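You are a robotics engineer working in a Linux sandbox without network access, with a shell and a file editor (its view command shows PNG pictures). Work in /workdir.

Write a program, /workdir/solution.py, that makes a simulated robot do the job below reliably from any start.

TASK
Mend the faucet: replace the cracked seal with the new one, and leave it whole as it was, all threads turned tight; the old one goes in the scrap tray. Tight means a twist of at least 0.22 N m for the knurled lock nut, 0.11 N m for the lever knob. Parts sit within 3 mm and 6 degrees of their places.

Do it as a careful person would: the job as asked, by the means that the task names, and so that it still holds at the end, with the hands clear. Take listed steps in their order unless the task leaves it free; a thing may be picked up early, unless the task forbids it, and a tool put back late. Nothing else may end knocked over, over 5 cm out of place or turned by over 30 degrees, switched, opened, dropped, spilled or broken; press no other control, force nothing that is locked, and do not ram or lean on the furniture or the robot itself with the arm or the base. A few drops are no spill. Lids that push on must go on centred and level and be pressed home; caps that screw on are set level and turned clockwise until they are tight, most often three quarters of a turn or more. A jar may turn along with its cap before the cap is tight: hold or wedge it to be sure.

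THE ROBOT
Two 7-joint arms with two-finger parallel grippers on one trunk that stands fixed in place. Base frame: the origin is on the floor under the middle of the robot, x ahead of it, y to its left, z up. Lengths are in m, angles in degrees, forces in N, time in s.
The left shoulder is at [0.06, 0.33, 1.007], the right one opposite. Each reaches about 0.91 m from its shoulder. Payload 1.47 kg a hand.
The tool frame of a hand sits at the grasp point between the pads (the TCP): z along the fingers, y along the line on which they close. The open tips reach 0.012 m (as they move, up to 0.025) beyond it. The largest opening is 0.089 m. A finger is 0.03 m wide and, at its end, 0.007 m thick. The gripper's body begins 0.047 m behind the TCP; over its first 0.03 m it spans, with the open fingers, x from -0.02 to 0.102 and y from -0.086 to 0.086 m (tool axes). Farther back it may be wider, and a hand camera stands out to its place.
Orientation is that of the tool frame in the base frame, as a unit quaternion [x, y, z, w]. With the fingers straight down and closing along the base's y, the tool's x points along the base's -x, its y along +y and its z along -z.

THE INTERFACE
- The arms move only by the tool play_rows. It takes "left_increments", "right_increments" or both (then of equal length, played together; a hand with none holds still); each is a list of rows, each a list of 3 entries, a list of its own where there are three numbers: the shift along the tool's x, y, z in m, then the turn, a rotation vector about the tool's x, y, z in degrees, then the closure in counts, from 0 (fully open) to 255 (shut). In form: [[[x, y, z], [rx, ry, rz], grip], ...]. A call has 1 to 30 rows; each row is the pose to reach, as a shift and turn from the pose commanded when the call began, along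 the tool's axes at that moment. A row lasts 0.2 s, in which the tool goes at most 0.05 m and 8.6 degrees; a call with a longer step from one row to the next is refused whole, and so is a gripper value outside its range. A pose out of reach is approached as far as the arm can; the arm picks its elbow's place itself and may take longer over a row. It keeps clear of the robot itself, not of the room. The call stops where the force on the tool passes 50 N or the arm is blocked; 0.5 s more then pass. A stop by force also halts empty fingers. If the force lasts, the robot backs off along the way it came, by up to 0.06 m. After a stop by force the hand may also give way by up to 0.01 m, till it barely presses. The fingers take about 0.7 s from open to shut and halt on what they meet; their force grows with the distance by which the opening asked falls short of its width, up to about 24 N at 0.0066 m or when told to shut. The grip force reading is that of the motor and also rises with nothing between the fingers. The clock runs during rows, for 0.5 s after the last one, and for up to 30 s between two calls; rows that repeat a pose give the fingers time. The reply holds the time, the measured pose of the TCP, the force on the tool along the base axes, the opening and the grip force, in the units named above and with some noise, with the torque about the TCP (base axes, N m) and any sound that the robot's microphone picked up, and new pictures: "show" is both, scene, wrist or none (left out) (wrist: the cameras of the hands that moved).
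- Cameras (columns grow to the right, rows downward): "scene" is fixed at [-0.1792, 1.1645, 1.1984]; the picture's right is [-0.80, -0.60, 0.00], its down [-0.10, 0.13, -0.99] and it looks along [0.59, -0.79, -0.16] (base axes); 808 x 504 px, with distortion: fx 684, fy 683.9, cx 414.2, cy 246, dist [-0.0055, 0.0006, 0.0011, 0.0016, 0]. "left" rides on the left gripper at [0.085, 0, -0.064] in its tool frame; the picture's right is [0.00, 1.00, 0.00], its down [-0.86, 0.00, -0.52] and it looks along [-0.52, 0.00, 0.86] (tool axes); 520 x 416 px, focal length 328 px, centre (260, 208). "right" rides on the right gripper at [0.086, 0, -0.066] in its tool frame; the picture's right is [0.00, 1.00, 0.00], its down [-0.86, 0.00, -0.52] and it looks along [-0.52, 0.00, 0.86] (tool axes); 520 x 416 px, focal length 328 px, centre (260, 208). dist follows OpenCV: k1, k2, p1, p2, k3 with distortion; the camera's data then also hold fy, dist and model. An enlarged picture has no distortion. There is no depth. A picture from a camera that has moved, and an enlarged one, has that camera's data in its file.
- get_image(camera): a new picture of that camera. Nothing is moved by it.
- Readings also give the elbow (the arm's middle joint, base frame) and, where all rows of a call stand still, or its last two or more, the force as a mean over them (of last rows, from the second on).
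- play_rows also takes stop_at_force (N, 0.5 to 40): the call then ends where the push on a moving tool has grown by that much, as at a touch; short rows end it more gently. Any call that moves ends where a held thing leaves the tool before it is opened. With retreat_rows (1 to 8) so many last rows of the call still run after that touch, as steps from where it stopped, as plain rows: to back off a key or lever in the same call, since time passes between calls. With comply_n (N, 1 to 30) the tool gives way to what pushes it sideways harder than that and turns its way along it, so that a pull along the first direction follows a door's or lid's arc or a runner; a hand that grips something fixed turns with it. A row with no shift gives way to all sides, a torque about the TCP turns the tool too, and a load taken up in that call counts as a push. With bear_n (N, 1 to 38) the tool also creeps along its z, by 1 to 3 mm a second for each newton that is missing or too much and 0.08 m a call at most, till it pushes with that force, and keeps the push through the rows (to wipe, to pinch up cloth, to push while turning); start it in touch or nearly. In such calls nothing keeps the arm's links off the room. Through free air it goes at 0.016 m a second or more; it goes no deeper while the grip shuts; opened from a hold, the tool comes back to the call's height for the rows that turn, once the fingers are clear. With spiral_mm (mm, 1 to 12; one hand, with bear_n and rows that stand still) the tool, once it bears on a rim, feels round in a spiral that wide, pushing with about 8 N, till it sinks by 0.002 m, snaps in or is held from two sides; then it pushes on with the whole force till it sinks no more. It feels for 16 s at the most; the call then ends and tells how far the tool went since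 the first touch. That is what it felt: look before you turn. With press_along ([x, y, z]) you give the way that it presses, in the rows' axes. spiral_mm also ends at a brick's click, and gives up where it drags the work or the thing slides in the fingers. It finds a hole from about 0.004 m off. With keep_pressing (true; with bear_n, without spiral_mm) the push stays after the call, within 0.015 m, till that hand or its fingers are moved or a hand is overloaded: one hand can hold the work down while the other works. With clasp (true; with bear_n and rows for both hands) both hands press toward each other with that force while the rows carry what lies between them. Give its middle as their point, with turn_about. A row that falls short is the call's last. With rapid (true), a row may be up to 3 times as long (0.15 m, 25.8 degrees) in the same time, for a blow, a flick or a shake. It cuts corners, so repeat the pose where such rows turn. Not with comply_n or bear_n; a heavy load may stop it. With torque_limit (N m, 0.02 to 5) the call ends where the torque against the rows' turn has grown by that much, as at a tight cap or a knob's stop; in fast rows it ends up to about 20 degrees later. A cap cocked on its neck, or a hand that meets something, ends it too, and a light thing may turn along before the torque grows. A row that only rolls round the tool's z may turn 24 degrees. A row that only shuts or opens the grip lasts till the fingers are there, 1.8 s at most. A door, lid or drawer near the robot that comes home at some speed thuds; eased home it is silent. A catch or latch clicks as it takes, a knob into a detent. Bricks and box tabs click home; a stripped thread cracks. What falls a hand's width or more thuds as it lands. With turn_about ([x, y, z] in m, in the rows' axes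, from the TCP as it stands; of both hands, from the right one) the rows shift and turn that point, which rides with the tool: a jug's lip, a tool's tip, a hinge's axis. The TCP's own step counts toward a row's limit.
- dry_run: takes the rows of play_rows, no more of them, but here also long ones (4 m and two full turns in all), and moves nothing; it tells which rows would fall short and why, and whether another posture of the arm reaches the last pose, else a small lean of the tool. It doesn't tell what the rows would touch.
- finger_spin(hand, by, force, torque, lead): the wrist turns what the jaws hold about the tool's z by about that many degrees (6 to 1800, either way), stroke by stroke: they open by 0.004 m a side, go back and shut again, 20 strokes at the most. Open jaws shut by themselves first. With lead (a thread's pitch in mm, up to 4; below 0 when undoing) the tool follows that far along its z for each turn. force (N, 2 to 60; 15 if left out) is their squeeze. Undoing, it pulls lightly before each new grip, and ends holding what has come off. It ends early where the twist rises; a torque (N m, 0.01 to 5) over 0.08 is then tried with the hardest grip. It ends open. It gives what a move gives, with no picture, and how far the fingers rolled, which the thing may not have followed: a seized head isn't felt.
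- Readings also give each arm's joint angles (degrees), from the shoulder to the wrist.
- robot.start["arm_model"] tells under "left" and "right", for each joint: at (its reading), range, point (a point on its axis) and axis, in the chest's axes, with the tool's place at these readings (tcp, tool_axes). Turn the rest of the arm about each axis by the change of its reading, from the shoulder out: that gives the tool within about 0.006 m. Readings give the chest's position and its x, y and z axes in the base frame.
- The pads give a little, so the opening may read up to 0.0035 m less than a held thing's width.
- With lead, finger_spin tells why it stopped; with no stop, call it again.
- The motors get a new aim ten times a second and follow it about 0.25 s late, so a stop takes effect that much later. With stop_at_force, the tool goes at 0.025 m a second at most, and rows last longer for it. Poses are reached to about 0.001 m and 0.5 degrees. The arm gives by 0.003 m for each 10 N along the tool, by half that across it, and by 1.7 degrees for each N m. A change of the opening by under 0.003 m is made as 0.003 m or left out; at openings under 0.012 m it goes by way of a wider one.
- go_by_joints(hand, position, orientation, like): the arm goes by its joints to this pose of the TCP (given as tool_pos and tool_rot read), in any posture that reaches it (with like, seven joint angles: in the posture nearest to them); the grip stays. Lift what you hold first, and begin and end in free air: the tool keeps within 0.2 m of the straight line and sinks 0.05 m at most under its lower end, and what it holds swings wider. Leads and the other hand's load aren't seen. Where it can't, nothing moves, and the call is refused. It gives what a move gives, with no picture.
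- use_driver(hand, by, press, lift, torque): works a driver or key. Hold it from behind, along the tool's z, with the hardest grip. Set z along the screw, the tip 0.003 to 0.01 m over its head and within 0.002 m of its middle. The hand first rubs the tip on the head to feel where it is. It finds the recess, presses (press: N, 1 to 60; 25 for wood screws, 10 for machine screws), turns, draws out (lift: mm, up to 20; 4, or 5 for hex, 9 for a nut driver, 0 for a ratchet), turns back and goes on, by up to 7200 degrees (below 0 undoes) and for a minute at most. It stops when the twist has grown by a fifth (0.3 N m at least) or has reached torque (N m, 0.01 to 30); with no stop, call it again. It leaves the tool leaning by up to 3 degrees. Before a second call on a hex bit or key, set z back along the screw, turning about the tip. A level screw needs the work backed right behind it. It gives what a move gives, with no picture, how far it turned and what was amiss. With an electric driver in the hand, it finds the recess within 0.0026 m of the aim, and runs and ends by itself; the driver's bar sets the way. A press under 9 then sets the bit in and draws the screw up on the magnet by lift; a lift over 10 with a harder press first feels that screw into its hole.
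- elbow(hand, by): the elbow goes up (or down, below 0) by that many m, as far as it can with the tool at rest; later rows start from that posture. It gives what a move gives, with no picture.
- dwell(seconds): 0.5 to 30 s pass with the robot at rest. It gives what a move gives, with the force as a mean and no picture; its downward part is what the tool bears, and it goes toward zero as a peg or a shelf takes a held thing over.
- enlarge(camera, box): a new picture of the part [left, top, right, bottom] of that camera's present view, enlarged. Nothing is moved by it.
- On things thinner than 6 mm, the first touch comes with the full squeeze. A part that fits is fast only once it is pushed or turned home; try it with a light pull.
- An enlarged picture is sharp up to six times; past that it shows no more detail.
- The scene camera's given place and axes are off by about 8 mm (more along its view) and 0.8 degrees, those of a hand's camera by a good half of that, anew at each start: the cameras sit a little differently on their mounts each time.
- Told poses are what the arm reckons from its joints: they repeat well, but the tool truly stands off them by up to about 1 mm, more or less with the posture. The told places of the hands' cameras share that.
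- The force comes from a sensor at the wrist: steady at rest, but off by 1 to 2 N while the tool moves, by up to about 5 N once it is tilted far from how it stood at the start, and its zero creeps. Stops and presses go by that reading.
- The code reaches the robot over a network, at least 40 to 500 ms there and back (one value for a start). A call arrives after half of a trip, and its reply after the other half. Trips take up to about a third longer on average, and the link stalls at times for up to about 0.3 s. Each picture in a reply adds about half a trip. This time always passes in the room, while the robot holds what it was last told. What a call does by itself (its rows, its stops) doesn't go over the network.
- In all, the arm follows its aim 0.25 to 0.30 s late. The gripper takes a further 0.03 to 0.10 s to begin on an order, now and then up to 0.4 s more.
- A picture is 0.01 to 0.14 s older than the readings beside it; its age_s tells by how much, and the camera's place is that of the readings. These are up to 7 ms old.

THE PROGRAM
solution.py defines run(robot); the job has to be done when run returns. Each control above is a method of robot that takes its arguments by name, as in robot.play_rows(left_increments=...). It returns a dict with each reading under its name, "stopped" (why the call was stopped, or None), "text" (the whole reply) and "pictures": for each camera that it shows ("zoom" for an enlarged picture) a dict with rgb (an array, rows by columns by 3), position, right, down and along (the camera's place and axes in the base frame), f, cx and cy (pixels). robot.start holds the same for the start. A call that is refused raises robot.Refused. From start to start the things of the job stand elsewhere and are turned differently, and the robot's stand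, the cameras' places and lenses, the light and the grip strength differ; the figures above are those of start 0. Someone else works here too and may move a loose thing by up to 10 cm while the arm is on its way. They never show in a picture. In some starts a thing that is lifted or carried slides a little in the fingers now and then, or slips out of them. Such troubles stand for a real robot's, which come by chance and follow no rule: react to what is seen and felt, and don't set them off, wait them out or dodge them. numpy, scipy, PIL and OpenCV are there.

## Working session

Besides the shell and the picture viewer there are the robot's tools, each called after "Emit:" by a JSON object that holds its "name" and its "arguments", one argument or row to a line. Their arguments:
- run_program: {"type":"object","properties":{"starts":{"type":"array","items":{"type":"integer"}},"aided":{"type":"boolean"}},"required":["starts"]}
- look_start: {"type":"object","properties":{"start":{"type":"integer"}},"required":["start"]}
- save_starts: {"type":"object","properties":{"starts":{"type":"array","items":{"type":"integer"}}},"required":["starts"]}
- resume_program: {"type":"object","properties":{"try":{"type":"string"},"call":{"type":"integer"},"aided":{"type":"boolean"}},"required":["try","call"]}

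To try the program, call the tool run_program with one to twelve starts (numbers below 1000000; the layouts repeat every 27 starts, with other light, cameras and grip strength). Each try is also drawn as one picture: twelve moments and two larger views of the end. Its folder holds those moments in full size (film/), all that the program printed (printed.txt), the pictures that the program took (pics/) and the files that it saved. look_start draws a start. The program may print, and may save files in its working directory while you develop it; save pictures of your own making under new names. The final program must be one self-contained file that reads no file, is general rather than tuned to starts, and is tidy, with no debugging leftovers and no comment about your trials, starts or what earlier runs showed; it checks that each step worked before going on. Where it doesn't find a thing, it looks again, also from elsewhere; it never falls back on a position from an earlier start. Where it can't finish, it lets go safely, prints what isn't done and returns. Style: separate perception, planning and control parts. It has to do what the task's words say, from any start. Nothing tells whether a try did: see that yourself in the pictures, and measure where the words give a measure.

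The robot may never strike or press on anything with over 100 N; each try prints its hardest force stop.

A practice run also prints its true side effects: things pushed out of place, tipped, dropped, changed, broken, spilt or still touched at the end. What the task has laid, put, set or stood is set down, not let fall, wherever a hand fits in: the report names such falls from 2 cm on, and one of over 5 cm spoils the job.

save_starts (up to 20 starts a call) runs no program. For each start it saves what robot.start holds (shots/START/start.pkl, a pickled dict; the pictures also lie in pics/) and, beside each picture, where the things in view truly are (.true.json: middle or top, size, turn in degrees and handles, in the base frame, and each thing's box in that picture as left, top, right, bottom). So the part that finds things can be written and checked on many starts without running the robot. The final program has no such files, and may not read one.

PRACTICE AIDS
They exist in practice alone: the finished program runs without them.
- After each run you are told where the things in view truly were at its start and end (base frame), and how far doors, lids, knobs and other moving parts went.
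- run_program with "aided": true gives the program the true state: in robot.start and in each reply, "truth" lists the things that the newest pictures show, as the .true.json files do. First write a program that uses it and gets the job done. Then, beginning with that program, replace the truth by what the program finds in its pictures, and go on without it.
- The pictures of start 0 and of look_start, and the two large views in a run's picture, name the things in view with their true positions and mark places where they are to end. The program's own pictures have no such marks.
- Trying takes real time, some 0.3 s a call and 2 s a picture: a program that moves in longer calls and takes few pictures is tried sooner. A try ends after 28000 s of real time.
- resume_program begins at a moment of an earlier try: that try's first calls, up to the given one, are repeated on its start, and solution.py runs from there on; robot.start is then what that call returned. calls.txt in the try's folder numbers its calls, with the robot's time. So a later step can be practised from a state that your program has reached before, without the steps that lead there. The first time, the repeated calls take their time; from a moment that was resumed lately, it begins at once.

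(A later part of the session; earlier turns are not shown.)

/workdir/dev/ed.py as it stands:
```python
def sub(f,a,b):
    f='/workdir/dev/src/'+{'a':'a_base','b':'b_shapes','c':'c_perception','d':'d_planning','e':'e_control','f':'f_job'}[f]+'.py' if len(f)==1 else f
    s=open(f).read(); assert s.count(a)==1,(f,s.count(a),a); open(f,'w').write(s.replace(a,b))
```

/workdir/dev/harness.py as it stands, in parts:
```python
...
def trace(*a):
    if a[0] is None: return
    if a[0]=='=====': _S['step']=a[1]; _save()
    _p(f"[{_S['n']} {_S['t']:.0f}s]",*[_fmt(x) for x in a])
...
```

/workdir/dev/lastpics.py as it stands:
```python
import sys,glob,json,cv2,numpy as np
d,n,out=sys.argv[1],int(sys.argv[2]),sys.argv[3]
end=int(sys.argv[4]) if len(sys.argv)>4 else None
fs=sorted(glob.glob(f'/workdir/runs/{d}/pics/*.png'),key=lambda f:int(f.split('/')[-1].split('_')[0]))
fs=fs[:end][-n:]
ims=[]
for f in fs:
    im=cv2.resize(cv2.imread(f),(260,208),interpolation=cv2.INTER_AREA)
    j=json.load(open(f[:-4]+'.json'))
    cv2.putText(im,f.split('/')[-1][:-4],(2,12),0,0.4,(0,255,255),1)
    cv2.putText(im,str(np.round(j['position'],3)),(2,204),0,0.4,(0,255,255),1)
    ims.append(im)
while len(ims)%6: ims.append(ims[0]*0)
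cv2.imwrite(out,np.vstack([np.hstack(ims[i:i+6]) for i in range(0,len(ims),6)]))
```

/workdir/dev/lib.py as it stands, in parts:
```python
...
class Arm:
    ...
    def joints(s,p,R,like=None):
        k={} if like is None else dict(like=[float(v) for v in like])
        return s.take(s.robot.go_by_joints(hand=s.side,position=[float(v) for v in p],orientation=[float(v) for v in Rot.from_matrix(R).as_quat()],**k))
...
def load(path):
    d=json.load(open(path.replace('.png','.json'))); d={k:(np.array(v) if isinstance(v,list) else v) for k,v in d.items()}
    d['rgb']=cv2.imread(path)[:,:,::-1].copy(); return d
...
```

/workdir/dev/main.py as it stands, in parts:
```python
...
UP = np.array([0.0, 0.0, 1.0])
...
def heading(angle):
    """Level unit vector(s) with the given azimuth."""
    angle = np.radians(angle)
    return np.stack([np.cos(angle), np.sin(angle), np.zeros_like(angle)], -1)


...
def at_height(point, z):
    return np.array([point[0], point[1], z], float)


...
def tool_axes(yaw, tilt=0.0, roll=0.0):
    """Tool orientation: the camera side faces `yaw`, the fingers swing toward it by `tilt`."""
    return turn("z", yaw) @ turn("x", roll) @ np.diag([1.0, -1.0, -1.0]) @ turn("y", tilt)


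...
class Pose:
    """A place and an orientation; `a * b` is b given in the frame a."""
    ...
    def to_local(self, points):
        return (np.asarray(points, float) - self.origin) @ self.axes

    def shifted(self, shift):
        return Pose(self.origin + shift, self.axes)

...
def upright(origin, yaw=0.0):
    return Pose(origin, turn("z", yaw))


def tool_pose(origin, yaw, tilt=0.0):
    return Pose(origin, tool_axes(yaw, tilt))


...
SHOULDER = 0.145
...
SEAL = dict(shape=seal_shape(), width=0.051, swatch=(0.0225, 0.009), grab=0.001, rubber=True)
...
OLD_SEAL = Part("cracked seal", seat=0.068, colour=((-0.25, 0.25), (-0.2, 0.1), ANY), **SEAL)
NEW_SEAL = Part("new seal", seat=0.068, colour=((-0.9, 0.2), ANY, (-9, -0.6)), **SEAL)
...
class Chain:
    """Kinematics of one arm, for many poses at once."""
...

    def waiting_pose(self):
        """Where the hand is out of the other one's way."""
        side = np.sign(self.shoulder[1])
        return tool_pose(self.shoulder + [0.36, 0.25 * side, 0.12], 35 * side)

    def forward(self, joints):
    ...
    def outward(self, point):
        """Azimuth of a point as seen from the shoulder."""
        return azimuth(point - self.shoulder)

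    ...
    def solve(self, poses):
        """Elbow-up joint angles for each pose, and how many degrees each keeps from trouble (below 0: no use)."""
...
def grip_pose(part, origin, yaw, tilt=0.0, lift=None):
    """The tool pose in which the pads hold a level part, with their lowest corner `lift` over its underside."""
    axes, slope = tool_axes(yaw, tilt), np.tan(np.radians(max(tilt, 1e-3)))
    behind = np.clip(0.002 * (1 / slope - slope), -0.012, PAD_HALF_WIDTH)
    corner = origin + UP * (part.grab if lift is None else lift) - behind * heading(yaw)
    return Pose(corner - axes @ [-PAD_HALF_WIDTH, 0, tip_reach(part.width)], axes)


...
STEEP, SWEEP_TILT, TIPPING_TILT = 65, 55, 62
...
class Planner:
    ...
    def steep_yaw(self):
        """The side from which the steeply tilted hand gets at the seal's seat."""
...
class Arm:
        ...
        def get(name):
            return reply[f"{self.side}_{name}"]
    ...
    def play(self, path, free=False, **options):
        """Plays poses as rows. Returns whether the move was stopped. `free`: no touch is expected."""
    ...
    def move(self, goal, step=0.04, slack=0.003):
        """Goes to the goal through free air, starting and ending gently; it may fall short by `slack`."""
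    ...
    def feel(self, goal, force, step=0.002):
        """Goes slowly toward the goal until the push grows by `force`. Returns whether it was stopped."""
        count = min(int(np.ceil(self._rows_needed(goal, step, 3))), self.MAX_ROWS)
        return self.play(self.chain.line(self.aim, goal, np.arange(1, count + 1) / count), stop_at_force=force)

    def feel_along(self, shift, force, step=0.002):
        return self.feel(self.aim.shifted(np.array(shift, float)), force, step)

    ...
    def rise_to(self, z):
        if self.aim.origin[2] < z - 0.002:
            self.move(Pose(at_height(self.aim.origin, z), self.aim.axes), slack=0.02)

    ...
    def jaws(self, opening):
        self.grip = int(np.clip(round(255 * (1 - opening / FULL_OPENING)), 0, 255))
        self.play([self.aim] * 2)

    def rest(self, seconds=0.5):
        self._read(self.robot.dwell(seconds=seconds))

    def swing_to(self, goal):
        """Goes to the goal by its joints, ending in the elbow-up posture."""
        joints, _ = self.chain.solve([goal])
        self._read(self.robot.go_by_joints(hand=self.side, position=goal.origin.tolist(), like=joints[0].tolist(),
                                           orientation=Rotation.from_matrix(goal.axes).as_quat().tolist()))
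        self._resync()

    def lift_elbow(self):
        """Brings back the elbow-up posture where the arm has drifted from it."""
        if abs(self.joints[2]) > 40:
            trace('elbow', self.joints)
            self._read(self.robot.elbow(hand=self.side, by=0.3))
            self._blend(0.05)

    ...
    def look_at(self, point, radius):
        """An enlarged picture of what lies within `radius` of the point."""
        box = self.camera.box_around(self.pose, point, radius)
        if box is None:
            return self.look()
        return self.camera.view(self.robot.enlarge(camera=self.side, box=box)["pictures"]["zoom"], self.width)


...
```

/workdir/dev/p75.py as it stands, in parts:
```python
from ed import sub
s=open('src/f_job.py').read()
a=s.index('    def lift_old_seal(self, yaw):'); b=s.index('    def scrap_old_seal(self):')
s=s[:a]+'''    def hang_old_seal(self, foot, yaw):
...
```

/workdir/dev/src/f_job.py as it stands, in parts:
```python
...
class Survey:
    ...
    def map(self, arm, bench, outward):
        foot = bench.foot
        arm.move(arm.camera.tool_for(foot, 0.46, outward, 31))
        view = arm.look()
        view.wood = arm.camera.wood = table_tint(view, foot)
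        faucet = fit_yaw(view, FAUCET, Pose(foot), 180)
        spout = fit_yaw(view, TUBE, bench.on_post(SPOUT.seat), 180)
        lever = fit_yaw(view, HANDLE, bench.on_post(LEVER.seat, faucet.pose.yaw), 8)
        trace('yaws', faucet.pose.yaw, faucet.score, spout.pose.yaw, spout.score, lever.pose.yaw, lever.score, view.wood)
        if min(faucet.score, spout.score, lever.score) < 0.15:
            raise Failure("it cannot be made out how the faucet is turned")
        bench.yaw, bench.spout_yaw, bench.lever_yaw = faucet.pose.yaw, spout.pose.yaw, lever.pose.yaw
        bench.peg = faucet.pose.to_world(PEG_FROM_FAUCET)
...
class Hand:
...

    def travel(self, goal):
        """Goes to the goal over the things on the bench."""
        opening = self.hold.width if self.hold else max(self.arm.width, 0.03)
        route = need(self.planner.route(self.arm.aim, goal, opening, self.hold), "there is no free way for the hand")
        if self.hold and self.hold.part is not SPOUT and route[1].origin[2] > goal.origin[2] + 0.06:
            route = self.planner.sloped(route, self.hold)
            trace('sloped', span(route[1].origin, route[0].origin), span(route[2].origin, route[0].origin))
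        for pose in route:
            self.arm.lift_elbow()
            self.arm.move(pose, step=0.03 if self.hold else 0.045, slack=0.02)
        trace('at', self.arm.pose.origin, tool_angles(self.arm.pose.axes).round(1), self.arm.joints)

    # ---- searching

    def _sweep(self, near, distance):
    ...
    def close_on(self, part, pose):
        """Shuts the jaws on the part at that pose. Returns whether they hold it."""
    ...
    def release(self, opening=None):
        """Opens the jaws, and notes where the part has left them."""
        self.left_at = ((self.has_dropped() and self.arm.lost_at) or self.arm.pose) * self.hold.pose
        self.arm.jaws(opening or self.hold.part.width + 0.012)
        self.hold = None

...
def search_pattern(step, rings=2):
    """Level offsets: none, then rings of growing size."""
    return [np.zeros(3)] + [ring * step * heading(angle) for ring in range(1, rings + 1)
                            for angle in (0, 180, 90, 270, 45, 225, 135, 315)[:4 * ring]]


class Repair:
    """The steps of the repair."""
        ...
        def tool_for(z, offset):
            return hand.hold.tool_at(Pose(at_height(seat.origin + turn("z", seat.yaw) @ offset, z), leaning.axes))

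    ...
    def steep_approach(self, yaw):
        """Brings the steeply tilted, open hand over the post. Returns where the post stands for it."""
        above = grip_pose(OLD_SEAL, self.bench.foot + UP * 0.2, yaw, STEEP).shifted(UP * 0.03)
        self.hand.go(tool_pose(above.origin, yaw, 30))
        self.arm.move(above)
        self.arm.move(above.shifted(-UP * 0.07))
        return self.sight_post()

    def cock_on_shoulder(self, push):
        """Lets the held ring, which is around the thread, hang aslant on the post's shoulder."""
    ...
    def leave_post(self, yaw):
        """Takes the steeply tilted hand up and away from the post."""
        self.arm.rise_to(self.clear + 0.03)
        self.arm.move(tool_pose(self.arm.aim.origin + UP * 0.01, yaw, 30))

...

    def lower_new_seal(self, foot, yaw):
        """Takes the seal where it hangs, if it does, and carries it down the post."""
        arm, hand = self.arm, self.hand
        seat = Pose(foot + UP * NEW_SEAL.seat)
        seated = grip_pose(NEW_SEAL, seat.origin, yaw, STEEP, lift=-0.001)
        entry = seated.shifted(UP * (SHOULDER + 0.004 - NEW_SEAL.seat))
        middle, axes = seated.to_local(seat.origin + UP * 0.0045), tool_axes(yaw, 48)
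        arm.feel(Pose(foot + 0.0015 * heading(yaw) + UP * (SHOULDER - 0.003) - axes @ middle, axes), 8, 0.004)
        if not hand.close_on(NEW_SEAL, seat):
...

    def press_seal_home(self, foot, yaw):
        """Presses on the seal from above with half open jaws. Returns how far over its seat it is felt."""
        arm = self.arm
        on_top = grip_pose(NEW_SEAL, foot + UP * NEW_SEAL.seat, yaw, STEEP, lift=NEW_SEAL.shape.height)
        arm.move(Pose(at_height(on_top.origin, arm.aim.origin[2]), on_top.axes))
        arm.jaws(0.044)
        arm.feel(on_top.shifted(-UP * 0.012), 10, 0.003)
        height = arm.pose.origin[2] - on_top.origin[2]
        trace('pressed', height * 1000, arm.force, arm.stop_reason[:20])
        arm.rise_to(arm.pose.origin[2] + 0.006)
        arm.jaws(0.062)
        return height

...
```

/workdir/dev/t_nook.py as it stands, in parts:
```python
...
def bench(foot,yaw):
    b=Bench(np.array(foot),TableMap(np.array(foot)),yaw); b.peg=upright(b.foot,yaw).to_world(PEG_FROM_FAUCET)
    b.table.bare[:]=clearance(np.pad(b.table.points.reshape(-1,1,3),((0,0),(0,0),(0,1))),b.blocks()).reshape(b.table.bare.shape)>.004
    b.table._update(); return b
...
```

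```bash
cd /workdir/dev && cat > t_flip.py <<'EOF'
import pickle,glob,numpy as np,sys
tot=0
for d in sorted(glob.glob('../runs/0[5-9]*')):
    try: S=pickle.load(open(d+'/log.pkl','rb'))
    except Exception: continue
    if len(S['log'])<190: continue
    tot+=1
    for side in ('left','right'):
        J=[(i,r[side+'_joint angles']) for i,(n,k,r) in enumerate(S['log']) if r.get(side+'_joint angles')]
        if not J: continue
        idx=np.array([i for i,_ in J]); J=np.array([j for _,j in J])
        bad=np.abs(J[:,2])>85
        if bad.any():
            segs=np.split(idx[bad],np.where(np.diff(idx[bad])>6)[0]+1)
            print(d[8:],side,[(int(s[0]),int(s[-1])) for s in segs],'max j1',np.abs(J[:,0]).max().round(),'max j3',np.abs(J[:,2]).max().round(),'min j2',J[:,1].min().round())
print(tot)
EOF
python3 t_flip.py
```

```text
055_start51 left [(396, 772)] max j1 174.0 max j3 170.0 min j2 -62.0
055_start78 left [(416, 825)] max j1 166.0 max j3 168.0 min j2 -62.0
063_start132 left [(435, 827)] max j1 171.0 max j3 174.0 min j2 -62.0
063_start159 left [(393, 766)] max j1 175.0 max j3 170.0 min j2 -62.0
073_start3011 left [(540, 542), (947, 959), (1493, 1508)] max j1 126.0 max j3 152.0 min j2 -62.0
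075_start4011 left [(46, 202)] max j1 176.0 max j3 151.0 min j2 -85.0
104
```

View /workdir/runs/075_start4009/film.png

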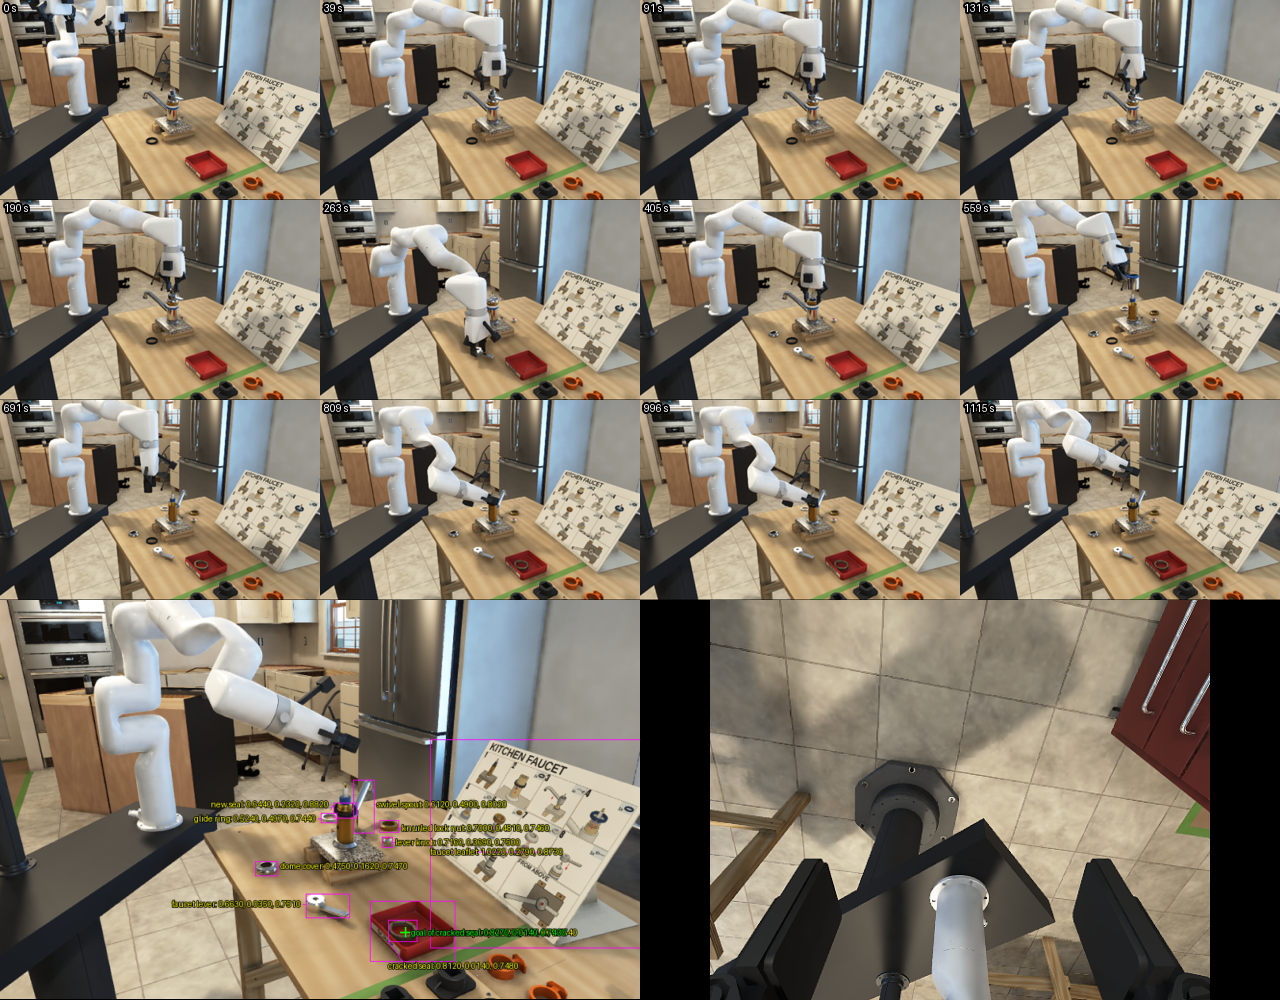

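```bash
cd /workdir/runs && for d in 063* 073* 075*; do [ -f $d/trace.txt ] && awk '/===== fit the new seal/{f=1;next} /=====/{f=0} f{print}' $d/trace.txt | sed 's/[][]/ /g' | awk -v d=$d '/new seal at thread/{printf "%s thr z %s w %s | ", substr(d,1,3) substr(d,10), $9, $10; x=$7; y=$8} / side /{printf "side %.1f %s | ", sqrt(($4-x)^2+($5-y)^2)*1000, $10; z=$6} / shoulder /{printf "sh %.1f | ", ($6-z)*1000} /new seal in/{printf "in %.0f ", $11} /new seal down/{printf "d%.0f ", $8} /pressed/{printf "P%.1f ", $4} /left the tool/{printf "LEFT "} END{print ""}' | cut -c1-170; done
```

```text
063123 thr z 0.9155 w 0.0511 | side 2.9 7 | sh -5.8 | in -15 d2 P-0.1 
063124 thr z 0.9138 w 0.0517 | side 3.3 6 | sh -6.7 | in -16 d1 P-0.3 
063125 thr z 0.9154 w 0.0512 | side 1.8 6 | sh -6.5 | in -15 d1 P-0.4 
063128 thr z 0.9159 w 0.0512 | side 4.4 7 | sh -6.2 | P-0.2 
063132 thr z 0.914 w 0.0508 | side 1.9 6 | sh -4.8 | P0.6 
063159 thr z 0.9142 w 0.0509 | side 3.4 7 | sh -5.5 | in -16 d2 P-0.8 

063272 thr z 0.9144 w 0.0509 | side 3.5 7 | sh -6.7 | in -15 d2 P0.4 
06396 thr z 0.9135 w 0.0513 | side 3.5 7 | sh -6.1 | in -16 d3 P0.5 
06397 thr z 0.9139 w 0.0507 | side 2.7 6 | sh -6.3 | in -16 d2 P0.3 
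06398 thr z 0.9144 w 0.0512 | side 3.2 7 | sh -6.2 | in -15 d0 P0.5 
0733001 thr z 0.913 w 0.0509 | side 3.6 6 | sh -6.0 | in -16 d2 P0.5 
0733002 thr z 0.9128 w 0.0512 | side 2.4 6 | sh -6.3 | in -15 d2 P1.0 
0733005 thr z 0.9142 w 0.0512 | side 2.8 7 | sh -7.0 | in -15 d3 P0.8 

0733010 thr z 0.9149 w 0.0515 | side 3.7 7 | sh -6.9 | in -16 d2 P-0.0 
0733011 thr z 0.9151 w 0.0508 | side 3.5 6 | sh -6.5 | in -16 d3 P0.1 
0733013 thr z 0.9149 w 0.0508 | side 3.6 7 | sh -6.2 | in -15 d1 P-0.3 
0733014 thr z 0.9135 w 0.0508 | side 4.0 8 | sh -6.3 | in -16 d3 P-0.2 
0733017 thr z 0.9144 w 0.0516 | side 3.1 6 | sh -5.6 | P0.2 
0733020 thr z 0.9139 w 0.0508 | side 4.1 8 | sh -5.7 | P0.3 
0754000 thr z 0.9141 w 0.0508 | side 2.5 6 | sh -5.0 | in -16 d2 P0.1 
0754001 thr z 0.914 w 0.0511 | side 3.4 8 | sh -5.6 | in -16 d2 P-0.6 
0754002 thr z 0.9145 w 0.0511 | side 4.4 8 | sh -5.8 | in -16 d3 P0.5 
0754003 thr z 0.9162 w 0.0508 | side 3.0 6 | sh -5.9 | in -16 d2 P-0.2 
0754004 thr z 0.9147 w 0.0508 | side 3.9 8 | sh -5.7 | in -17 d2 P0.1 
0754005 thr z 0.9155 w 0.0509 | side 3.2 7 | sh -6.4 | in -16 d2 P-0.3 
0754006 thr z 0.9146 w 0.0507 | side 4.1 7 | sh -6.7 | in -16 d3 P0.2 
0754007 thr z 0.9141 w 0.0517 | side 3.0 6 | sh -6.0 | P0.5 
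0754008 thr z 0.9143 w 0.0512 | side 2.8 6 | sh -6.7 | in -16 d2 P-0.5 
LEFT 0754009 thr z 0.9165 w 0.0377 | side 7.6  | sh -0.4 | in -11 in -12 in -12 in -11 in -1 d80 d73 d72 d72 d72 P62.6 in -2 in -2 in -2 in -2 in -2 d79 d79 d79 d79 d79 P
0754010 thr z 0.9125 w 0.0513 | side 2.8 6 | sh -6.1 | in -5 in -16 d1 P0.5 
```

```bash
cd /workdir/dev && python3 - <<'EOF'
import pickle,numpy as np
S=pickle.load(open('../runs/075_start4009/log.pkl','rb'))
for i,(n,k,r) in enumerate(S['log']):
    if 405<i<434:
        print(i,n,r.get('t'),r.get('left_tool_pos'),r.get('left_gripper_width'),r.get('left_finger_force'),r.get('left_force'),(r.get('stopped') or '')[:60])
EOF
ls ../runs/075_start4009/pics | grep png | tail -6; python3 lastpics.py ../runs/075_start4009 3 /tmp/m2.png
```

```text
406 play_rows 741.7 [0.5009, 0.1042, 0.8241] 0.0636 0.0 [-0.6, 0.1, 0.3] 
407 play_rows 742.9 [0.5005, 0.1032, 0.7756] 0.0636 0.0 [-0.9, 0.7, 0.5] 
408 play_rows 745.6 [0.5008, 0.1029, 0.7606] 0.0636 0.1 [-0.6, 0.2, 0.4] stopped in row 10 (left hand): the force on the tool changed
409 play_rows 747.0 [0.5008, 0.104, 0.7658] 0.0636 0.1 [-0.7, 0.3, 0.2] 
410 play_rows 748.5 [0.5008, 0.1036, 0.7661] 0.0392 2.5 [-0.6, 0.0, 1.2] 
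411 enlarge None None None None None 
412 play_rows 750.3 [0.5004, 0.1039, 0.8157] 0.0392 2.3 [-0.5, 0.7, 0.3] 
413 enlarge None None None None None 
414 play_rows 752.7 [0.5005, 0.1041, 0.9032] 0.0388 3.1 [-0.6, 0.4, 0.1] stopped in row 6 (left hand): the held thing left the tool; 
415 play_rows 754.7 [0.501, 0.1037, 1.0149] 0.0388 2.2 [-0.5, 0.6, 0.1] 
416 play_rows 756.0 [0.5009, 0.1037, 1.0145] 0.0388 2.4 [-0.6, 0.7, 0.2] 
417 play_rows 760.9 [0.6437, 0.2342, 1.0133] 0.0388 2.7 [-0.1, 0.2, 0.4] 
418 play_rows 762.3 [0.6439, 0.2337, 1.0145] 0.0388 2.2 [-0.6, 0.5, 0.3] 
419 play_rows 763.6 [0.6434, 0.2333, 0.985] 0.0388 2.5 [-0.5, 0.7, 0.4] 
420 enlarge None None None None None 
421 play_rows 768.9 [0.6439, 0.2331, 0.9165] 0.0377 0.0 [-0.8, 0.5, 0.5] stopped in row 18 (left hand): the force on the tool changed
422 play_rows 771.1 [0.6487, 0.239, 0.9167] 0.0377 0.1 [-0.6, 0.3, 0.1] 
423 play_rows 772.4 [0.6486, 0.2388, 0.9163] 0.0377 0.0 [-0.3, 0.7, 0.1] stopped in row 3 (left hand): the force on the tool changed 
424 play_rows 773.7 [0.6486, 0.2388, 0.9163] 0.0616 0.1 [-0.4, 0.7, -0.2] 
425 play_rows 777.7 [0.6416, 0.231, 0.9024] 0.0616 0.1 [0.9, 0.7, 1.1] 
426 play_rows 779.1 [0.6405, 0.2313, 0.9029] 0.0519 23.8 [-3.0, 1.9, 2.3] 
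427 play_rows 780.6 [0.6409, 0.2319, 0.907] 0.0519 23.1 [-2.2, 1.9, -1.0] 
428 play_rows 782.5 [0.6351, 0.2262, 0.9095] 0.0519 23.4 [-3.3, 2.2, -1.9] 
429 dwell 783.6 [0.6351, 0.2261, 0.9096] 0.0519 24.1 [-3.9, 2.6, -1.3] 
430 play_rows 784.5 [0.6351, 0.2261, 0.9097] 0.0519 23.8 [-3.7, 2.8, -1.4] 
431 play_rows 788.6 [0.6366, 0.2272, 0.9007] 0.0517 24.0 [-0.3, 3.0, 1.5] stopped in row 17 (left hand): the force on the tool changed
432 play_rows 789.9 [0.6359, 0.2269, 0.9106] 0.0517 23.5 [0.3, 3.4, -1.2] 
433 play_rows 791.1 [0.6373, 0.2259, 0.9131] 0.0517 23.6 [1.2, 1.8, 1.9] 
448_zoom.png
452_zoom.png
456_zoom.png
462_zoom.png
464_zoom.png
471_zoom.png
```

View /tmp/m2.png

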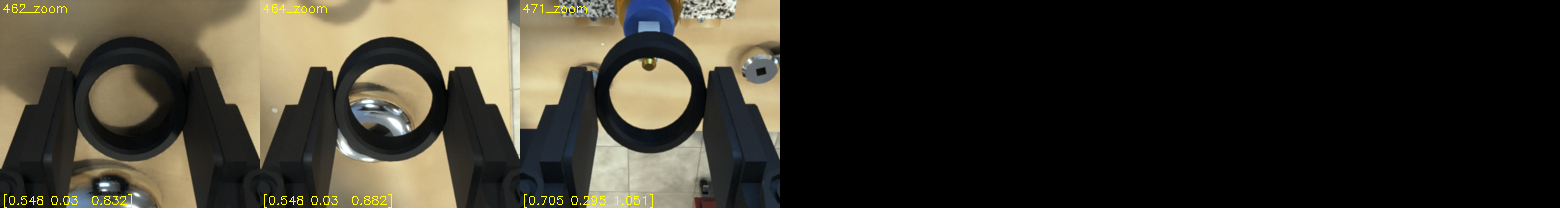

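```bash
cd /workdir/dev && python3 - <<'EOF'
import pickle,glob,numpy as np
after=[]
for d in sorted(glob.glob('../runs/0[5-9]*')):
    try: S=pickle.load(open(d+'/log.pkl','rb'))
    except Exception: continue
    for n,k,r in S['log']:
        if n=='elbow': after.append(r[k['hand']+'_joint angles'])
a=np.array(after); print(len(a)); print(np.histogram(np.abs(a[:,2]),[0,10,20,30,40,50,60,75,90,120,180]))
import sys; sys.path.insert(0,'.')
import main as M
S=pickle.load(open('../runs/075_start4011/log.pkl','rb')); st=S['log'][0][2]
chest=M.Pose(st["chest position"], np.array(st["chest axes"]).T)
for side in ('left','right'):
    c=M.Chain(st['arm_model'][side],chest)
    print(side,c.solve([c.waiting_pose()])[0].round(), [c.solve([M.tool_pose(c.shoulder+r*M.heading(-20)+M.UP*0.12,-20)])[0].round() for r in (0.36,0.40,0.44)])
EOF
```

```text
500
(array([  5,  21,  27,  40,  65,   9,   3,   1,   6, 323]), array([  0,  10,  20,  30,  40,  50,  60,  75,  90, 120, 180]))
left [[-35.  -7.   0.  98.   0.  89.   0.]] [array([[ 20., -22.,   0., 112.,  -0.,  90.,  -0.]]), array([[ 20., -14.,   0., 105.,  -0.,  89.,  -0.]]), array([[20., -6.,  0., 98.,  0., 89., -0.]])]
right [[-35.  -7.   0.  98.   0.  89.   0.]] [array([[-20., -22.,   0., 112.,  -0.,  90.,   0.]]), array([[-20., -14.,   0., 105.,  -0.,  89.,   0.]]), array([[-20.,  -6.,   0.,  98.,   0.,  89.,   0.]])]
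```

```bash
cd /workdir/dev && cat > p76.py <<'EOF'
from ed import sub
sub('d','''    def waiting_pose(self):
        """Where the hand is out of the other one's way."""
        side = np.sign(self.shoulder[1])
        return tool_pose(self.shoulder + [0.36, 0.25 * side, 0.12], 35 * side)
''','''    def drawn_in(self, angle):
        """The hand's pose, in that direction from the shoulder, in which the upper arm stands about upright."""
        return tool_pose(self.shoulder + 0.44 * heading(angle) + UP * 0.12, angle)

    def waiting_pose(self):
        """Where the hand is out of the other one's way."""
        return self.drawn_in(35 * np.sign(self.shoulder[1]))
''')
sub('f','''    def travel(self, goal):
        """Goes to the goal over the things on the bench."""
        opening''','''    def travel(self, goal):
        """Goes to the goal. An upper arm that has wound itself up is first turned back, if the hand is empty."""
        arm = self.arm
        if self.hold is None and abs(arm.joints[2]) > 70:
            pose = arm.chain.drawn_in(arm.chain.outward(arm.aim.origin))
            self._follow_route(pose)
            with suppress(arm.robot.Refused):
                arm.swing_to(pose)
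            trace('unwound', arm.joints)
        self._follow_route(goal)

    def _follow_route(self, goal):
        """Goes to the goal over the things on the bench."""
        opening''')
sub('f','''        foot = bench.foot
        arm.move(arm.camera.tool_for(foot, 0.46, outward, 31))
''','''        foot = bench.foot
        arm.lift_elbow()
        arm.move(arm.camera.tool_for(foot, 0.46, outward, 31))
''')
s=open('src/f_job.py').read()
a=s.index('    def lower_new_seal(self, foot, yaw):'); b=s.index('    def press_seal_home(self, foot, yaw):')
s=s[:a]+'''    def slide_seal_down(self, entry, seated):
        """Feels the held seal over the shoulder and takes it down the post. Returns whether it has got past the top."""
        arm = self.arm
        arm.rest()
        free = arm.force
        for offset in search_pattern(0.0008, 1)[:3]:
            arm.feel(entry.shifted(offset), 4, 0.001)
            arm.feel(entry.shifted(offset - UP * 0.016), 9, 0.001)
            trace('new seal in', offset * 1000, (arm.pose.origin - entry.origin) * 1000, arm.force - free)
            if arm.pose.origin[2] < entry.origin[2] - 0.013:
                break
            arm.rise_to(entry.origin[2])
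        else:
            return False
        for _ in range(5):
            arm.play([arm.aim.shifted(0.0003 * (arm.force - free) * [1, 1, 0])] * 2)
            arm.feel_along(UP * (seated.origin[2] - arm.aim.origin[2]), 7, 0.003)
            trace('new seal down', (arm.pose.origin - seated.origin) * 1000, arm.force - free)
            if arm.pose.origin[2] < seated.origin[2] + 0.005:
                break
        return arm.pose.origin[2] < entry.origin[2] - 0.025

    def lower_new_seal(self, foot, yaw):
        """Takes the seal where it hangs, if it does, and carries it down; one that is held askew is hung up anew."""
        arm, hand = self.arm, self.hand
        seat = Pose(foot + UP * NEW_SEAL.seat)
        seated = grip_pose(NEW_SEAL, seat.origin, yaw, STEEP, lift=-0.001)
        entry = seated.shifted(UP * (SHOULDER + 0.004 - NEW_SEAL.seat))
        middle, axes = seated.to_local(seat.origin + UP * 0.0045), tool_axes(yaw, 48)
        hanging = Pose(foot + 0.0015 * heading(yaw) + UP * (SHOULDER - 0.003) - axes @ middle, axes)
        for _ in range(4):
            arm.feel(hanging, 8, 0.004)
            if not hand.close_on(NEW_SEAL, seat):
                break
            arm.feel_along(UP * 0.006, 5, 0.002)
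            arm.feel(entry, 6, 0.002)
            if self.slide_seal_down(entry, seated):
                hand.release(0.062)
                arm.rise_to(arm.aim.origin[2] + 0.017)
                return
            trace('hang anew')
            arm.feel(hanging.shifted(UP * 0.012 - 0.0015 * heading(yaw)), 12, 0.002)
            self.cock_on_shoulder(heading(yaw))
        arm.jaws(0.062)
        arm.move(entry.shifted(UP * 0.012))

'''+s[b:]
open('src/f_job.py','w').write(s)
EOF
PYTHONPATH=. python3 p76.py
cat > exp_cock2.py <<'EOF'

def exp_cock(self):
    arm, hand = self.arm, self.hand
    yaw = self.planner.steep_yaw()
    arm.jaws(0.062)
    foot = self.steep_approach(yaw)
    rng = np.random.default_rng(int(arm.pose.origin[0]*1e6+arm.force[0]*100)%100000)
    seat = Pose(foot + UP * OLD_SEAL.seat)
    grasp = grip_pose(OLD_SEAL, seat.origin, yaw, STEEP, lift=-0.002)
    for phi in rng.permutation([60, 100, 140, 180, 220, 260, 300]):
        arm.move(Pose(at_height(grasp.origin, arm.aim.origin[2]), grasp.axes))
        arm.move(grasp.shifted(UP * 0.02))
        arm.feel(grasp, 4, 0.002)
        if not hand.close_on(OLD_SEAL, seat):
            trace('NO SEAL'); return
        arm.feel_along(UP * 0.081, 10, 0.005)
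        self.cock_on_shoulder(heading(yaw+phi))
        trace('VARIANT', phi)
        arm.look_at(foot + UP * 0.145, 0.04)
        for k in range(3):
            self.lower_new_seal(foot, yaw)
            height = self.press_seal_home(foot, yaw)
            if abs(height) < 0.004: break
        trace('RESULT', phi, k, height)
        if abs(height) > 0.004: return
    self.leave_post(yaw)
_st0 = Repair.steps
def _st1(self):
    s = _st0(self)
    return s[:6] + [("exp cock", lambda: exp_cock(self))]
Repair.steps = _st1
EOF
python3 build.py exp_cock2.py
```

```text
lines 2535
```

Emit:
{"name": "run_program", "arguments": {
  "starts": [4009,4011,3011,4000,4005,132],
  "aided": true
}}

```text
start 4009: the program ran to its end; ended at 441 s after 240 calls; force stops 0; side effects: none; picture: runs/076_start4009/film.png
truly, at the start (base frame, m): new seal middle [0.579, 0.13, 0.744], turned 75.0 degrees; swivel spout middle [0.568, 0.269, 0.868], turned -25.0 degrees; blue top seal middle [0.644, 0.233, 0.871], turned -45.0 degrees; glide ring middle [0.644, 0.233, 0.88], turned -45.0 degrees; dome cover middle [0.644, 0.233, 0.905], turned -45.0 degrees; faucet lever middle [0.666, 0.211, 0.923], turned -45.0 degrees; knurled lock nut middle [0.644, 0.233, 0.891], turned -45.0 degrees; lever knob middle [0.644, 0.233, 0.943], turned -45.0 degrees; cracked seal middle [0.644, 0.233, 0.812], turned -45.0 degrees; scrap tray top [0.827, 0.014, 0.743], turned -45.0 degrees
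truly, at the end (base frame, m): new seal middle [0.579, 0.13, 0.744], turned 75.0 degrees; swivel spout middle [0.568, 0.269, 0.868], turned -25.0 degrees; blue top seal middle [0.644, 0.233, 0.871], turned -45.0 degrees; glide ring middle [0.644, 0.233, 0.88], turned -45.0 degrees; dome cover middle [0.643, 0.234, 0.905], turned -43.0 degrees; faucet lever middle [0.93, 0.086, 0.755], turned 12.0 degrees; knurled lock nut middle [0.644, 0.233, 0.891], turned -45.0 degrees; lever knob middle [0.716, 0.37, 0.75], turned -121.0 degrees; cracked seal middle [0.644, 0.233, 0.812], turned -45.0 degrees; scrap tray top [0.843, -0.014, 0.743], turned -70.0 degrees
Stopped: the faucet lever has been lost. Not done: take off the faucet lever; take off the dome cover; take off the knurled lock nut; take off the glide ring; set the spout and its top seal on the peg; exp cock.
calls 240 pics 43 sim 440.9 real 374 cpu 54

start 4011: the program ran to its end; ended at 1222 s after 716 calls; force stops 0; side effects: none; picture: runs/076_start4011/film.png
truly, at the start (base frame, m): new seal middle [0.687, 0.191, 0.744], turned -164.0 degrees; swivel spout middle [0.568, 0.127, 0.868], turned -25.0 degrees; blue top seal middle [0.643, 0.092, 0.871], turned -45.0 degrees; glide ring middle [0.643, 0.092, 0.88], turned -45.0 degrees; dome cover middle [0.643, 0.092, 0.905], turned -45.0 degrees; faucet lever middle [0.666, 0.07, 0.923], turned -45.0 degrees; knurled lock nut middle [0.643, 0.092, 0.891], turned -45.0 degrees; lever knob middle [0.643, 0.092, 0.943], turned -45.0 degrees; cracked seal middle [0.643, 0.092, 0.812], turned -45.0 degrees; scrap tray top [0.827, -0.127, 0.743], turned -45.0 degrees
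truly, at the end (base frame, m): new seal middle [0.687, 0.191, 0.744], turned -164.0 degrees; swivel spout middle [0.546, 0.205, 0.802], turned 46.0 degrees; blue top seal middle [0.605, 0.265, 0.807], turned 26.0 degrees; glide ring middle [0.604, -0.043, 0.744], turned 4.0 degrees; dome cover middle [0.556, -0.092, 0.747], turned -62.0 degrees; faucet lever middle [0.473, -0.009, 0.751], turned -66.0 degrees; knurled lock nut middle [0.588, 0.404, 0.746], turned 9.0 degrees; lever knob middle [0.54, -0.012, 0.75], turned -147.0 degrees; cracked seal middle [0.644, 0.091, 0.812], turned -61.0 degrees; scrap tray top [0.827, -0.127, 0.743], turned -45.0 degrees; faucet leaflet middle [0.916, 0.209, 0.873], turned -38.0 degrees; scrap tray middle [0.827, -0.127, 0.754], turned -45.0 degrees
The faucet is mended.
calls 716 pics 40 sim 1221.5 real 1126 cpu 15

start 3011: the program ran to its end; ended at 1566 s after 829 calls; force stops 0; side effects: none; picture: runs/076_start3011/film.png
truly, at the start (base frame, m): new seal middle [0.485, 0.059, 0.744], turned 28.0 degrees; swivel spout middle [0.641, 0.138, 0.868], turned -70.0 degrees; blue top seal middle [0.67, 0.06, 0.871], turned -90.0 degrees; glide ring middle [0.67, 0.06, 0.88], turned -90.0 degrees; dome cover middle [0.67, 0.06, 0.905], turned -90.0 degrees; faucet lever middle [0.67, 0.029, 0.923], turned -90.0 degrees; knurled lock nut middle [0.67, 0.06, 0.891], turned -90.0 degrees; lever knob middle [0.67, 0.06, 0.943], turned -90.0 degrees; cracked seal middle [0.67, 0.06, 0.812], turned -90.0 degrees; scrap tray top [0.542, -0.115, 0.743], turned 76.0 degrees
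truly, at the end (base frame, m): new seal middle [0.485, 0.059, 0.744], turned 28.0 degrees; swivel spout middle [0.749, 0.293, 0.801], turned -79.0 degrees; blue top seal middle [0.765, 0.211, 0.807], turned -100.0 degrees; glide ring middle [0.47, -0.012, 0.744], turned -150.0 degrees; faucet lever middle [0.709, 0.307, 0.751], turned -2.0 degrees; knurled lock nut middle [0.501, 0.244, 0.746], turned -26.0 degrees; lever knob middle [0.502, 0.148, 0.75], turned -175.0 degrees; cracked seal middle [0.67, 0.06, 0.812], turned -80.0 degrees; scrap tray top [0.542, -0.115, 0.743], turned 76.0 degrees; scrap tray middle [0.542, -0.115, 0.754], turned 76.0 degrees; faucet leaflet middle [0.916, -0.084, 0.873], turned -96.0 degrees; leg socket middle [0.51, -0.447, 0.762], turned 0.0 degrees; cabinet floor panel middle [0.605, -0.672, 0.749], turned -90.0 degrees; leg socket middle [0.612, -0.447, 0.762], turned 0.0 degrees; leg socket middle [0.51, -0.365, 0.762], turned 0.0 degrees
The faucet is mended.
calls 829 pics 38 sim 1566.0 real 1411 cpu 15

start 4000: the program ran to its end; ended at 1164 s after 601 calls; force stops 0; side effects: none; picture: runs/076_start4000/film.png
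truly, at the start (base frame, m): new seal middle [0.733, -0.009, 0.744], turned 0.0 degrees; swivel spout middle [0.641, 0.288, 0.868], turned -70.0 degrees; blue top seal middle [0.67, 0.21, 0.871], turned -90.0 degrees; glide ring middle [0.67, 0.21, 0.88], turned -90.0 degrees; dome cover middle [0.67, 0.21, 0.905], turned -90.0 degrees; faucet lever middle [0.67, 0.179, 0.923], turned -90.0 degrees; knurled lock nut middle [0.67, 0.21, 0.891], turned -90.0 degrees; lever knob middle [0.67, 0.21, 0.943], turned -90.0 degrees; cracked seal middle [0.67, 0.21, 0.812], turned -90.0 degrees; scrap tray top [0.557, 0.014, 0.743], turned -149.0 degrees
truly, at the end (base frame, m): new seal middle [0.733, -0.009, 0.744], turned 0.0 degrees; swivel spout middle [0.738, 0.44, 0.802], turned -71.0 degrees; blue top seal middle [0.765, 0.36, 0.807], turned -93.0 degrees; glide ring middle [0.599, 0.491, 0.744], turned -46.0 degrees; dome cover middle [0.502, 0.283, 0.747], turned -101.0 degrees; faucet lever middle [0.71, 0.464, 0.751], turned 11.0 degrees; knurled lock nut middle [0.519, 0.443, 0.746], turned 14.0 degrees; lever knob middle [0.519, 0.186, 0.75], turned 173.0 degrees; cracked seal middle [0.668, 0.212, 0.89], turned -120.0 degrees; scrap tray top [0.557, 0.014, 0.743], turned -149.0 degrees; scrap tray middle [0.557, 0.014, 0.754], turned -149.0 degrees; faucet leaflet middle [0.925, 0.05, 0.873], turned -104.0 degrees; cabinet floor panel middle [0.605, -0.522, 0.749], turned -90.0 degrees; leg socket middle [0.612, -0.215, 0.762], turned 0.0 degrees
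The faucet is mended.
calls 601 pics 35 sim 1163.5 real 1072 cpu 15

start 4005: the program ran to its end; ended at 1883 s after 966 calls; force stops 0; side effects: none; picture: runs/076_start4005/film.png
truly, at the start (base frame, m): new seal middle [0.569, 0.147, 0.744], turned 104.0 degrees; swivel spout middle [0.641, 0.338, 0.868], turned -70.0 degrees; blue top seal middle [0.67, 0.26, 0.871], turned -90.0 degrees; glide ring middle [0.67, 0.26, 0.88], turned -90.0 degrees; dome cover middle [0.67, 0.26, 0.905], turned -90.0 degrees; faucet lever middle [0.67, 0.229, 0.923], turned -90.0 degrees; knurled lock nut middle [0.67, 0.26, 0.891], turned -90.0 degrees; lever knob middle [0.67, 0.26, 0.943], turned -90.0 degrees; cracked seal middle [0.67, 0.26, 0.812], turned -90.0 degrees; scrap tray top [0.645, -0.025, 0.743], turned -90.0 degrees
truly, at the end (base frame, m): new seal middle [0.569, 0.147, 0.744], turned 104.0 degrees; swivel spout middle [0.686, 0.439, 0.802], turned -20.0 degrees; blue top seal middle [0.765, 0.41, 0.807], turned -40.0 degrees; glide ring middle [0.503, 0.06, 0.744], turned -113.0 degrees; dome cover middle [0.678, 0.508, 0.747], turned -68.0 degrees; faucet lever middle [0.692, 0.097, 0.751], turned -21.0 degrees; knurled lock nut middle [0.503, 0.332, 0.746], turned -15.0 degrees; lever knob middle [0.518, 0.236, 0.75], turned 178.0 degrees; cracked seal middle [0.672, 0.258, 0.89], turned -82.0 degrees; scrap tray top [0.645, -0.025, 0.743], turned -90.0 degrees; faucet leaflet middle [0.913, 0.093, 0.873], turned -80.0 degrees; scrap tray middle [0.645, -0.025, 0.754], turned -90.0 degrees; cabinet floor panel middle [0.605, -0.472, 0.749], turned -90.0 degrees
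The faucet is mended.
calls 966 pics 43 sim 1882.5 real 1709 cpu 18

start 132: the program ran to its end; ended at 1219 s after 686 calls; force stops 0; side effects: none; picture: runs/076_start132/film.png
truly, at the start (base frame, m): new seal middle [0.589, 0.321, 0.744], turned 175.0 degrees; swivel spout middle [0.568, 0.41, 0.868], turned -25.0 degrees; blue top seal middle [0.644, 0.375, 0.871], turned -45.0 degrees; glide ring middle [0.644, 0.375, 0.88], turned -45.0 degrees; dome cover middle [0.644, 0.375, 0.905], turned -45.0 degrees; faucet lever middle [0.666, 0.352, 0.923], turned -45.0 degrees; knurled lock nut middle [0.644, 0.375, 0.891], turned -45.0 degrees; lever knob middle [0.644, 0.375, 0.943], turned -45.0 degrees; cracked seal middle [0.644, 0.375, 0.812], turned -45.0 degrees; scrap tray top [0.696, 0.218, 0.743], turned -64.0 degrees
truly, at the end (base frame, m): new seal middle [0.589, 0.321, 0.744], turned 175.0 degrees; swivel spout middle [0.557, 0.617, 0.801], turned -56.0 degrees; blue top seal middle [0.604, 0.548, 0.807], turned -75.0 degrees; glide ring middle [0.492, 0.319, 0.744], turned -50.0 degrees; dome cover middle [0.62, 0.671, 0.747], turned -18.0 degrees; faucet lever middle [0.504, 0.59, 0.751], turned 30.0 degrees; knurled lock nut middle [0.574, 0.158, 0.746], turned 12.0 degrees; lever knob middle [0.526, 0.238, 0.75], turned 26.0 degrees; cracked seal middle [0.644, 0.375, 0.812], turned -76.0 degrees; scrap tray top [0.696, 0.218, 0.743], turned -64.0 degrees; scrap tray middle [0.696, 0.218, 0.754], turned -64.0 degrees; faucet leaflet middle [0.962, 0.434, 0.873], turned -42.0 degrees
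The faucet is mended.
calls 686 pics 38 sim 1219.3 real 1079 cpu 14
```

```bash
cd /workdir/runs && for d in 076*; do echo "== $d $(grep -c unwound $d/trace.txt)"; awk '/===== exp cock/{f=1;next} f{print}' $d/trace.txt | sed 's/[][]/ /g' | awk '/VARIANT/{printf "\nV%s ", $4} /TRUE cracked/{printf "(z%s t%s) ", $6, $10} /new seal in/{printf "i%.0f ", $11} /new seal down/{printf "d%.0f ", $8} /pressed/{printf "P%.1f ", $4} /hang anew/{printf "ANEW "} /grip new seal/{printf "g%.0f ", $6*1000} /NO SEAL/{printf "NOSEAL"} END{print ""}' | cut -c1-330; done
```

```text
== 076_start132 0

V140 (z0.882 t17) g52 i-11 i-1 i-12 ANEW g51 i-16 d2 P-0.1 
V220 (z0.882 t18) g51 i-2 i-3 i-4 ANEW g51 i-15 d3 P-0.1 
V100 (z0.881 t19) g42 P61.1 g43 P60.5 g51 i-12 i-2 i-17 d4 P-0.2 
V260 (z0.882 t17) g51 i-6 i-6 i-6 ANEW g51 i-16 d1 P-0.2 
V300 (z0.882 t18) g51 i-4 i-4 i-4 ANEW g38 P-0.1 
V180 (z0.881 t18) g52 i-1 i-1 i-2 ANEW g37 P-0.1 
V60 (z0.882 t17) g52 i-10 i-11 i-2 ANEW g52 i-2 i-4 i-4 ANEW g51 i-15 d3 P-0.1 
== 076_start3011 0

V180 (z0.882 t17) g52 i-3 i-7 i-12 ANEW g51 i-15 d1 P0.2 
V140 (z0.882 t18) g51 i-4 i-6 i0 ANEW g51 i-2 i-7 i-7 ANEW g51 i-16 d2 P-0.0 
V260 (z0.881 t19) g42 P61.1 g52 i-11 i-10 i-15 d5 d5 d5 d5 d5 P0.2 
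V60 (z0.881 t18) g51 i-10 i-11 i-11 ANEW g50 i-8 i10 i10 ANEW g52 i-8 i-10 i-9 ANEW g37 P0.3 
V220 (z0.812 t0) g37 P0.3 
V100 (z0.881 t18) g42 P61.8 g51 i-11 i-11 i-11 ANEW g37 P0.2 
V300 (z0.881 t18) g51 i-11 i-1 i-1 ANEW g48 i-10 i-10 i-9 ANEW g49 i-6 i-6 i-6 ANEW g51 i-8 i-8 i-2 ANEW P67.2 g48 i-10 i-9 i-9 ANEW g48 i-10 i-9 i-9 ANEW g48 i-11 i-9 i-8 ANEW g49 i-8 i-8 i-8 ANEW P0.4 
== 076_start4000 0

V100 (z0.882 t17) g51 i-5 i-9 i-7 ANEW g51 i-1 i-2 i-9 ANEW g38 P0.6 
V180 (z0.881 t18) g52 i-2 i-2 i-10 ANEW g52 i-16 d3 P0.2 
V140 (z0.881 t17) g52 i-4 i0 i0 ANEW g36 P66.2 g48 i-11 i-8 i-8 ANEW g49 i-10 i-2 i-2 ANEW g49 i-11 i3 i3 ANEW g36 P67.2 g48 i-10 i9 i9 ANEW g48 i-10 i1 i1 ANEW g36 P67.5 
== 076_start4005 0

V60 (z0.882 t17) g51 i-11 i-2 i-12 ANEW g38 P-0.1 
V140 (z0.881 t18) g52 i-1 i-1 i-2 ANEW g38 P-0.1 
V220 (z0.882 t17) g51 i-4 i-13 i-1 ANEW g51 i-4 i-3 i-2 ANEW g49 i-12 i-0 i-0 ANEW g50 i1 i1 i1 ANEW P67.6 g48 i-10 i-2 i-2 ANEW g48 i-10 i-7 i-2 ANEW g51 i-9 i-9 i-7 ANEW g51 i-16 d2 P-0.3 
V100 (z0.882 t17) g51 i-5 i-5 i-5 ANEW g52 i-4 i-4 i-3 ANEW g52 i-16 d2 P-0.0 
V180 (z0.882 t18) g51 i-5 i-7 i-13 ANEW g52 i-16 d3 P-0.4 
V300 (z0.882 t18) g51 i-11 i-11 i-11 ANEW g43 P60.9 g38 P-0.9 
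V260 (z0.882 t18) g51 i-6 i-5 i-5 ANEW g43 P61.4 g52 i-7 i-1 i-1 ANEW g49 i-9 i-1 i-1 ANEW g49 i-9 i-1 i-1 ANEW g49 i-9 i-1 i-1 ANEW P65.9 g50 i-7 i-1 i-1 ANEW g49 i-9 i-2 i-2 ANEW g49 i-9 i-2 i-2 ANEW g49 i-9 i-1 i-1 ANEW P65.4 
== 076_start4009 0

== 076_start4011 0

V300 (z0.882 t17) g52 i-12 i-11 i-11 ANEW g37 P0.3 
V260 (z0.882 t17) g52 i-6 i-6 i-2 ANEW g51 i-6 i-6 i-6 ANEW g51 i-7 i-6 i-3 ANEW g42 P61.7 g43 P0.2 
V220 (z0.818 t11) g37 P-0.1 
V100 (z0.881 t19) g42 P61.5 g42 P61.3 g51 i-11 i-12 i-12 ANEW g51 i-16 d3 P0.1 
V180 (z0.812 t0) g37 P-0.0 
V140 (z0.881 t18) g51 i-3 i-11 i-6 ANEW g51 i-12 i-14 d66 d66 d65 d65 d65 ANEW g42 P61.2 g51 i-11 i-13 d67 d67 d67 d67 d67 ANEW g37 P0.2 
V60 (z0.812 t0) g37 P0.1 
```

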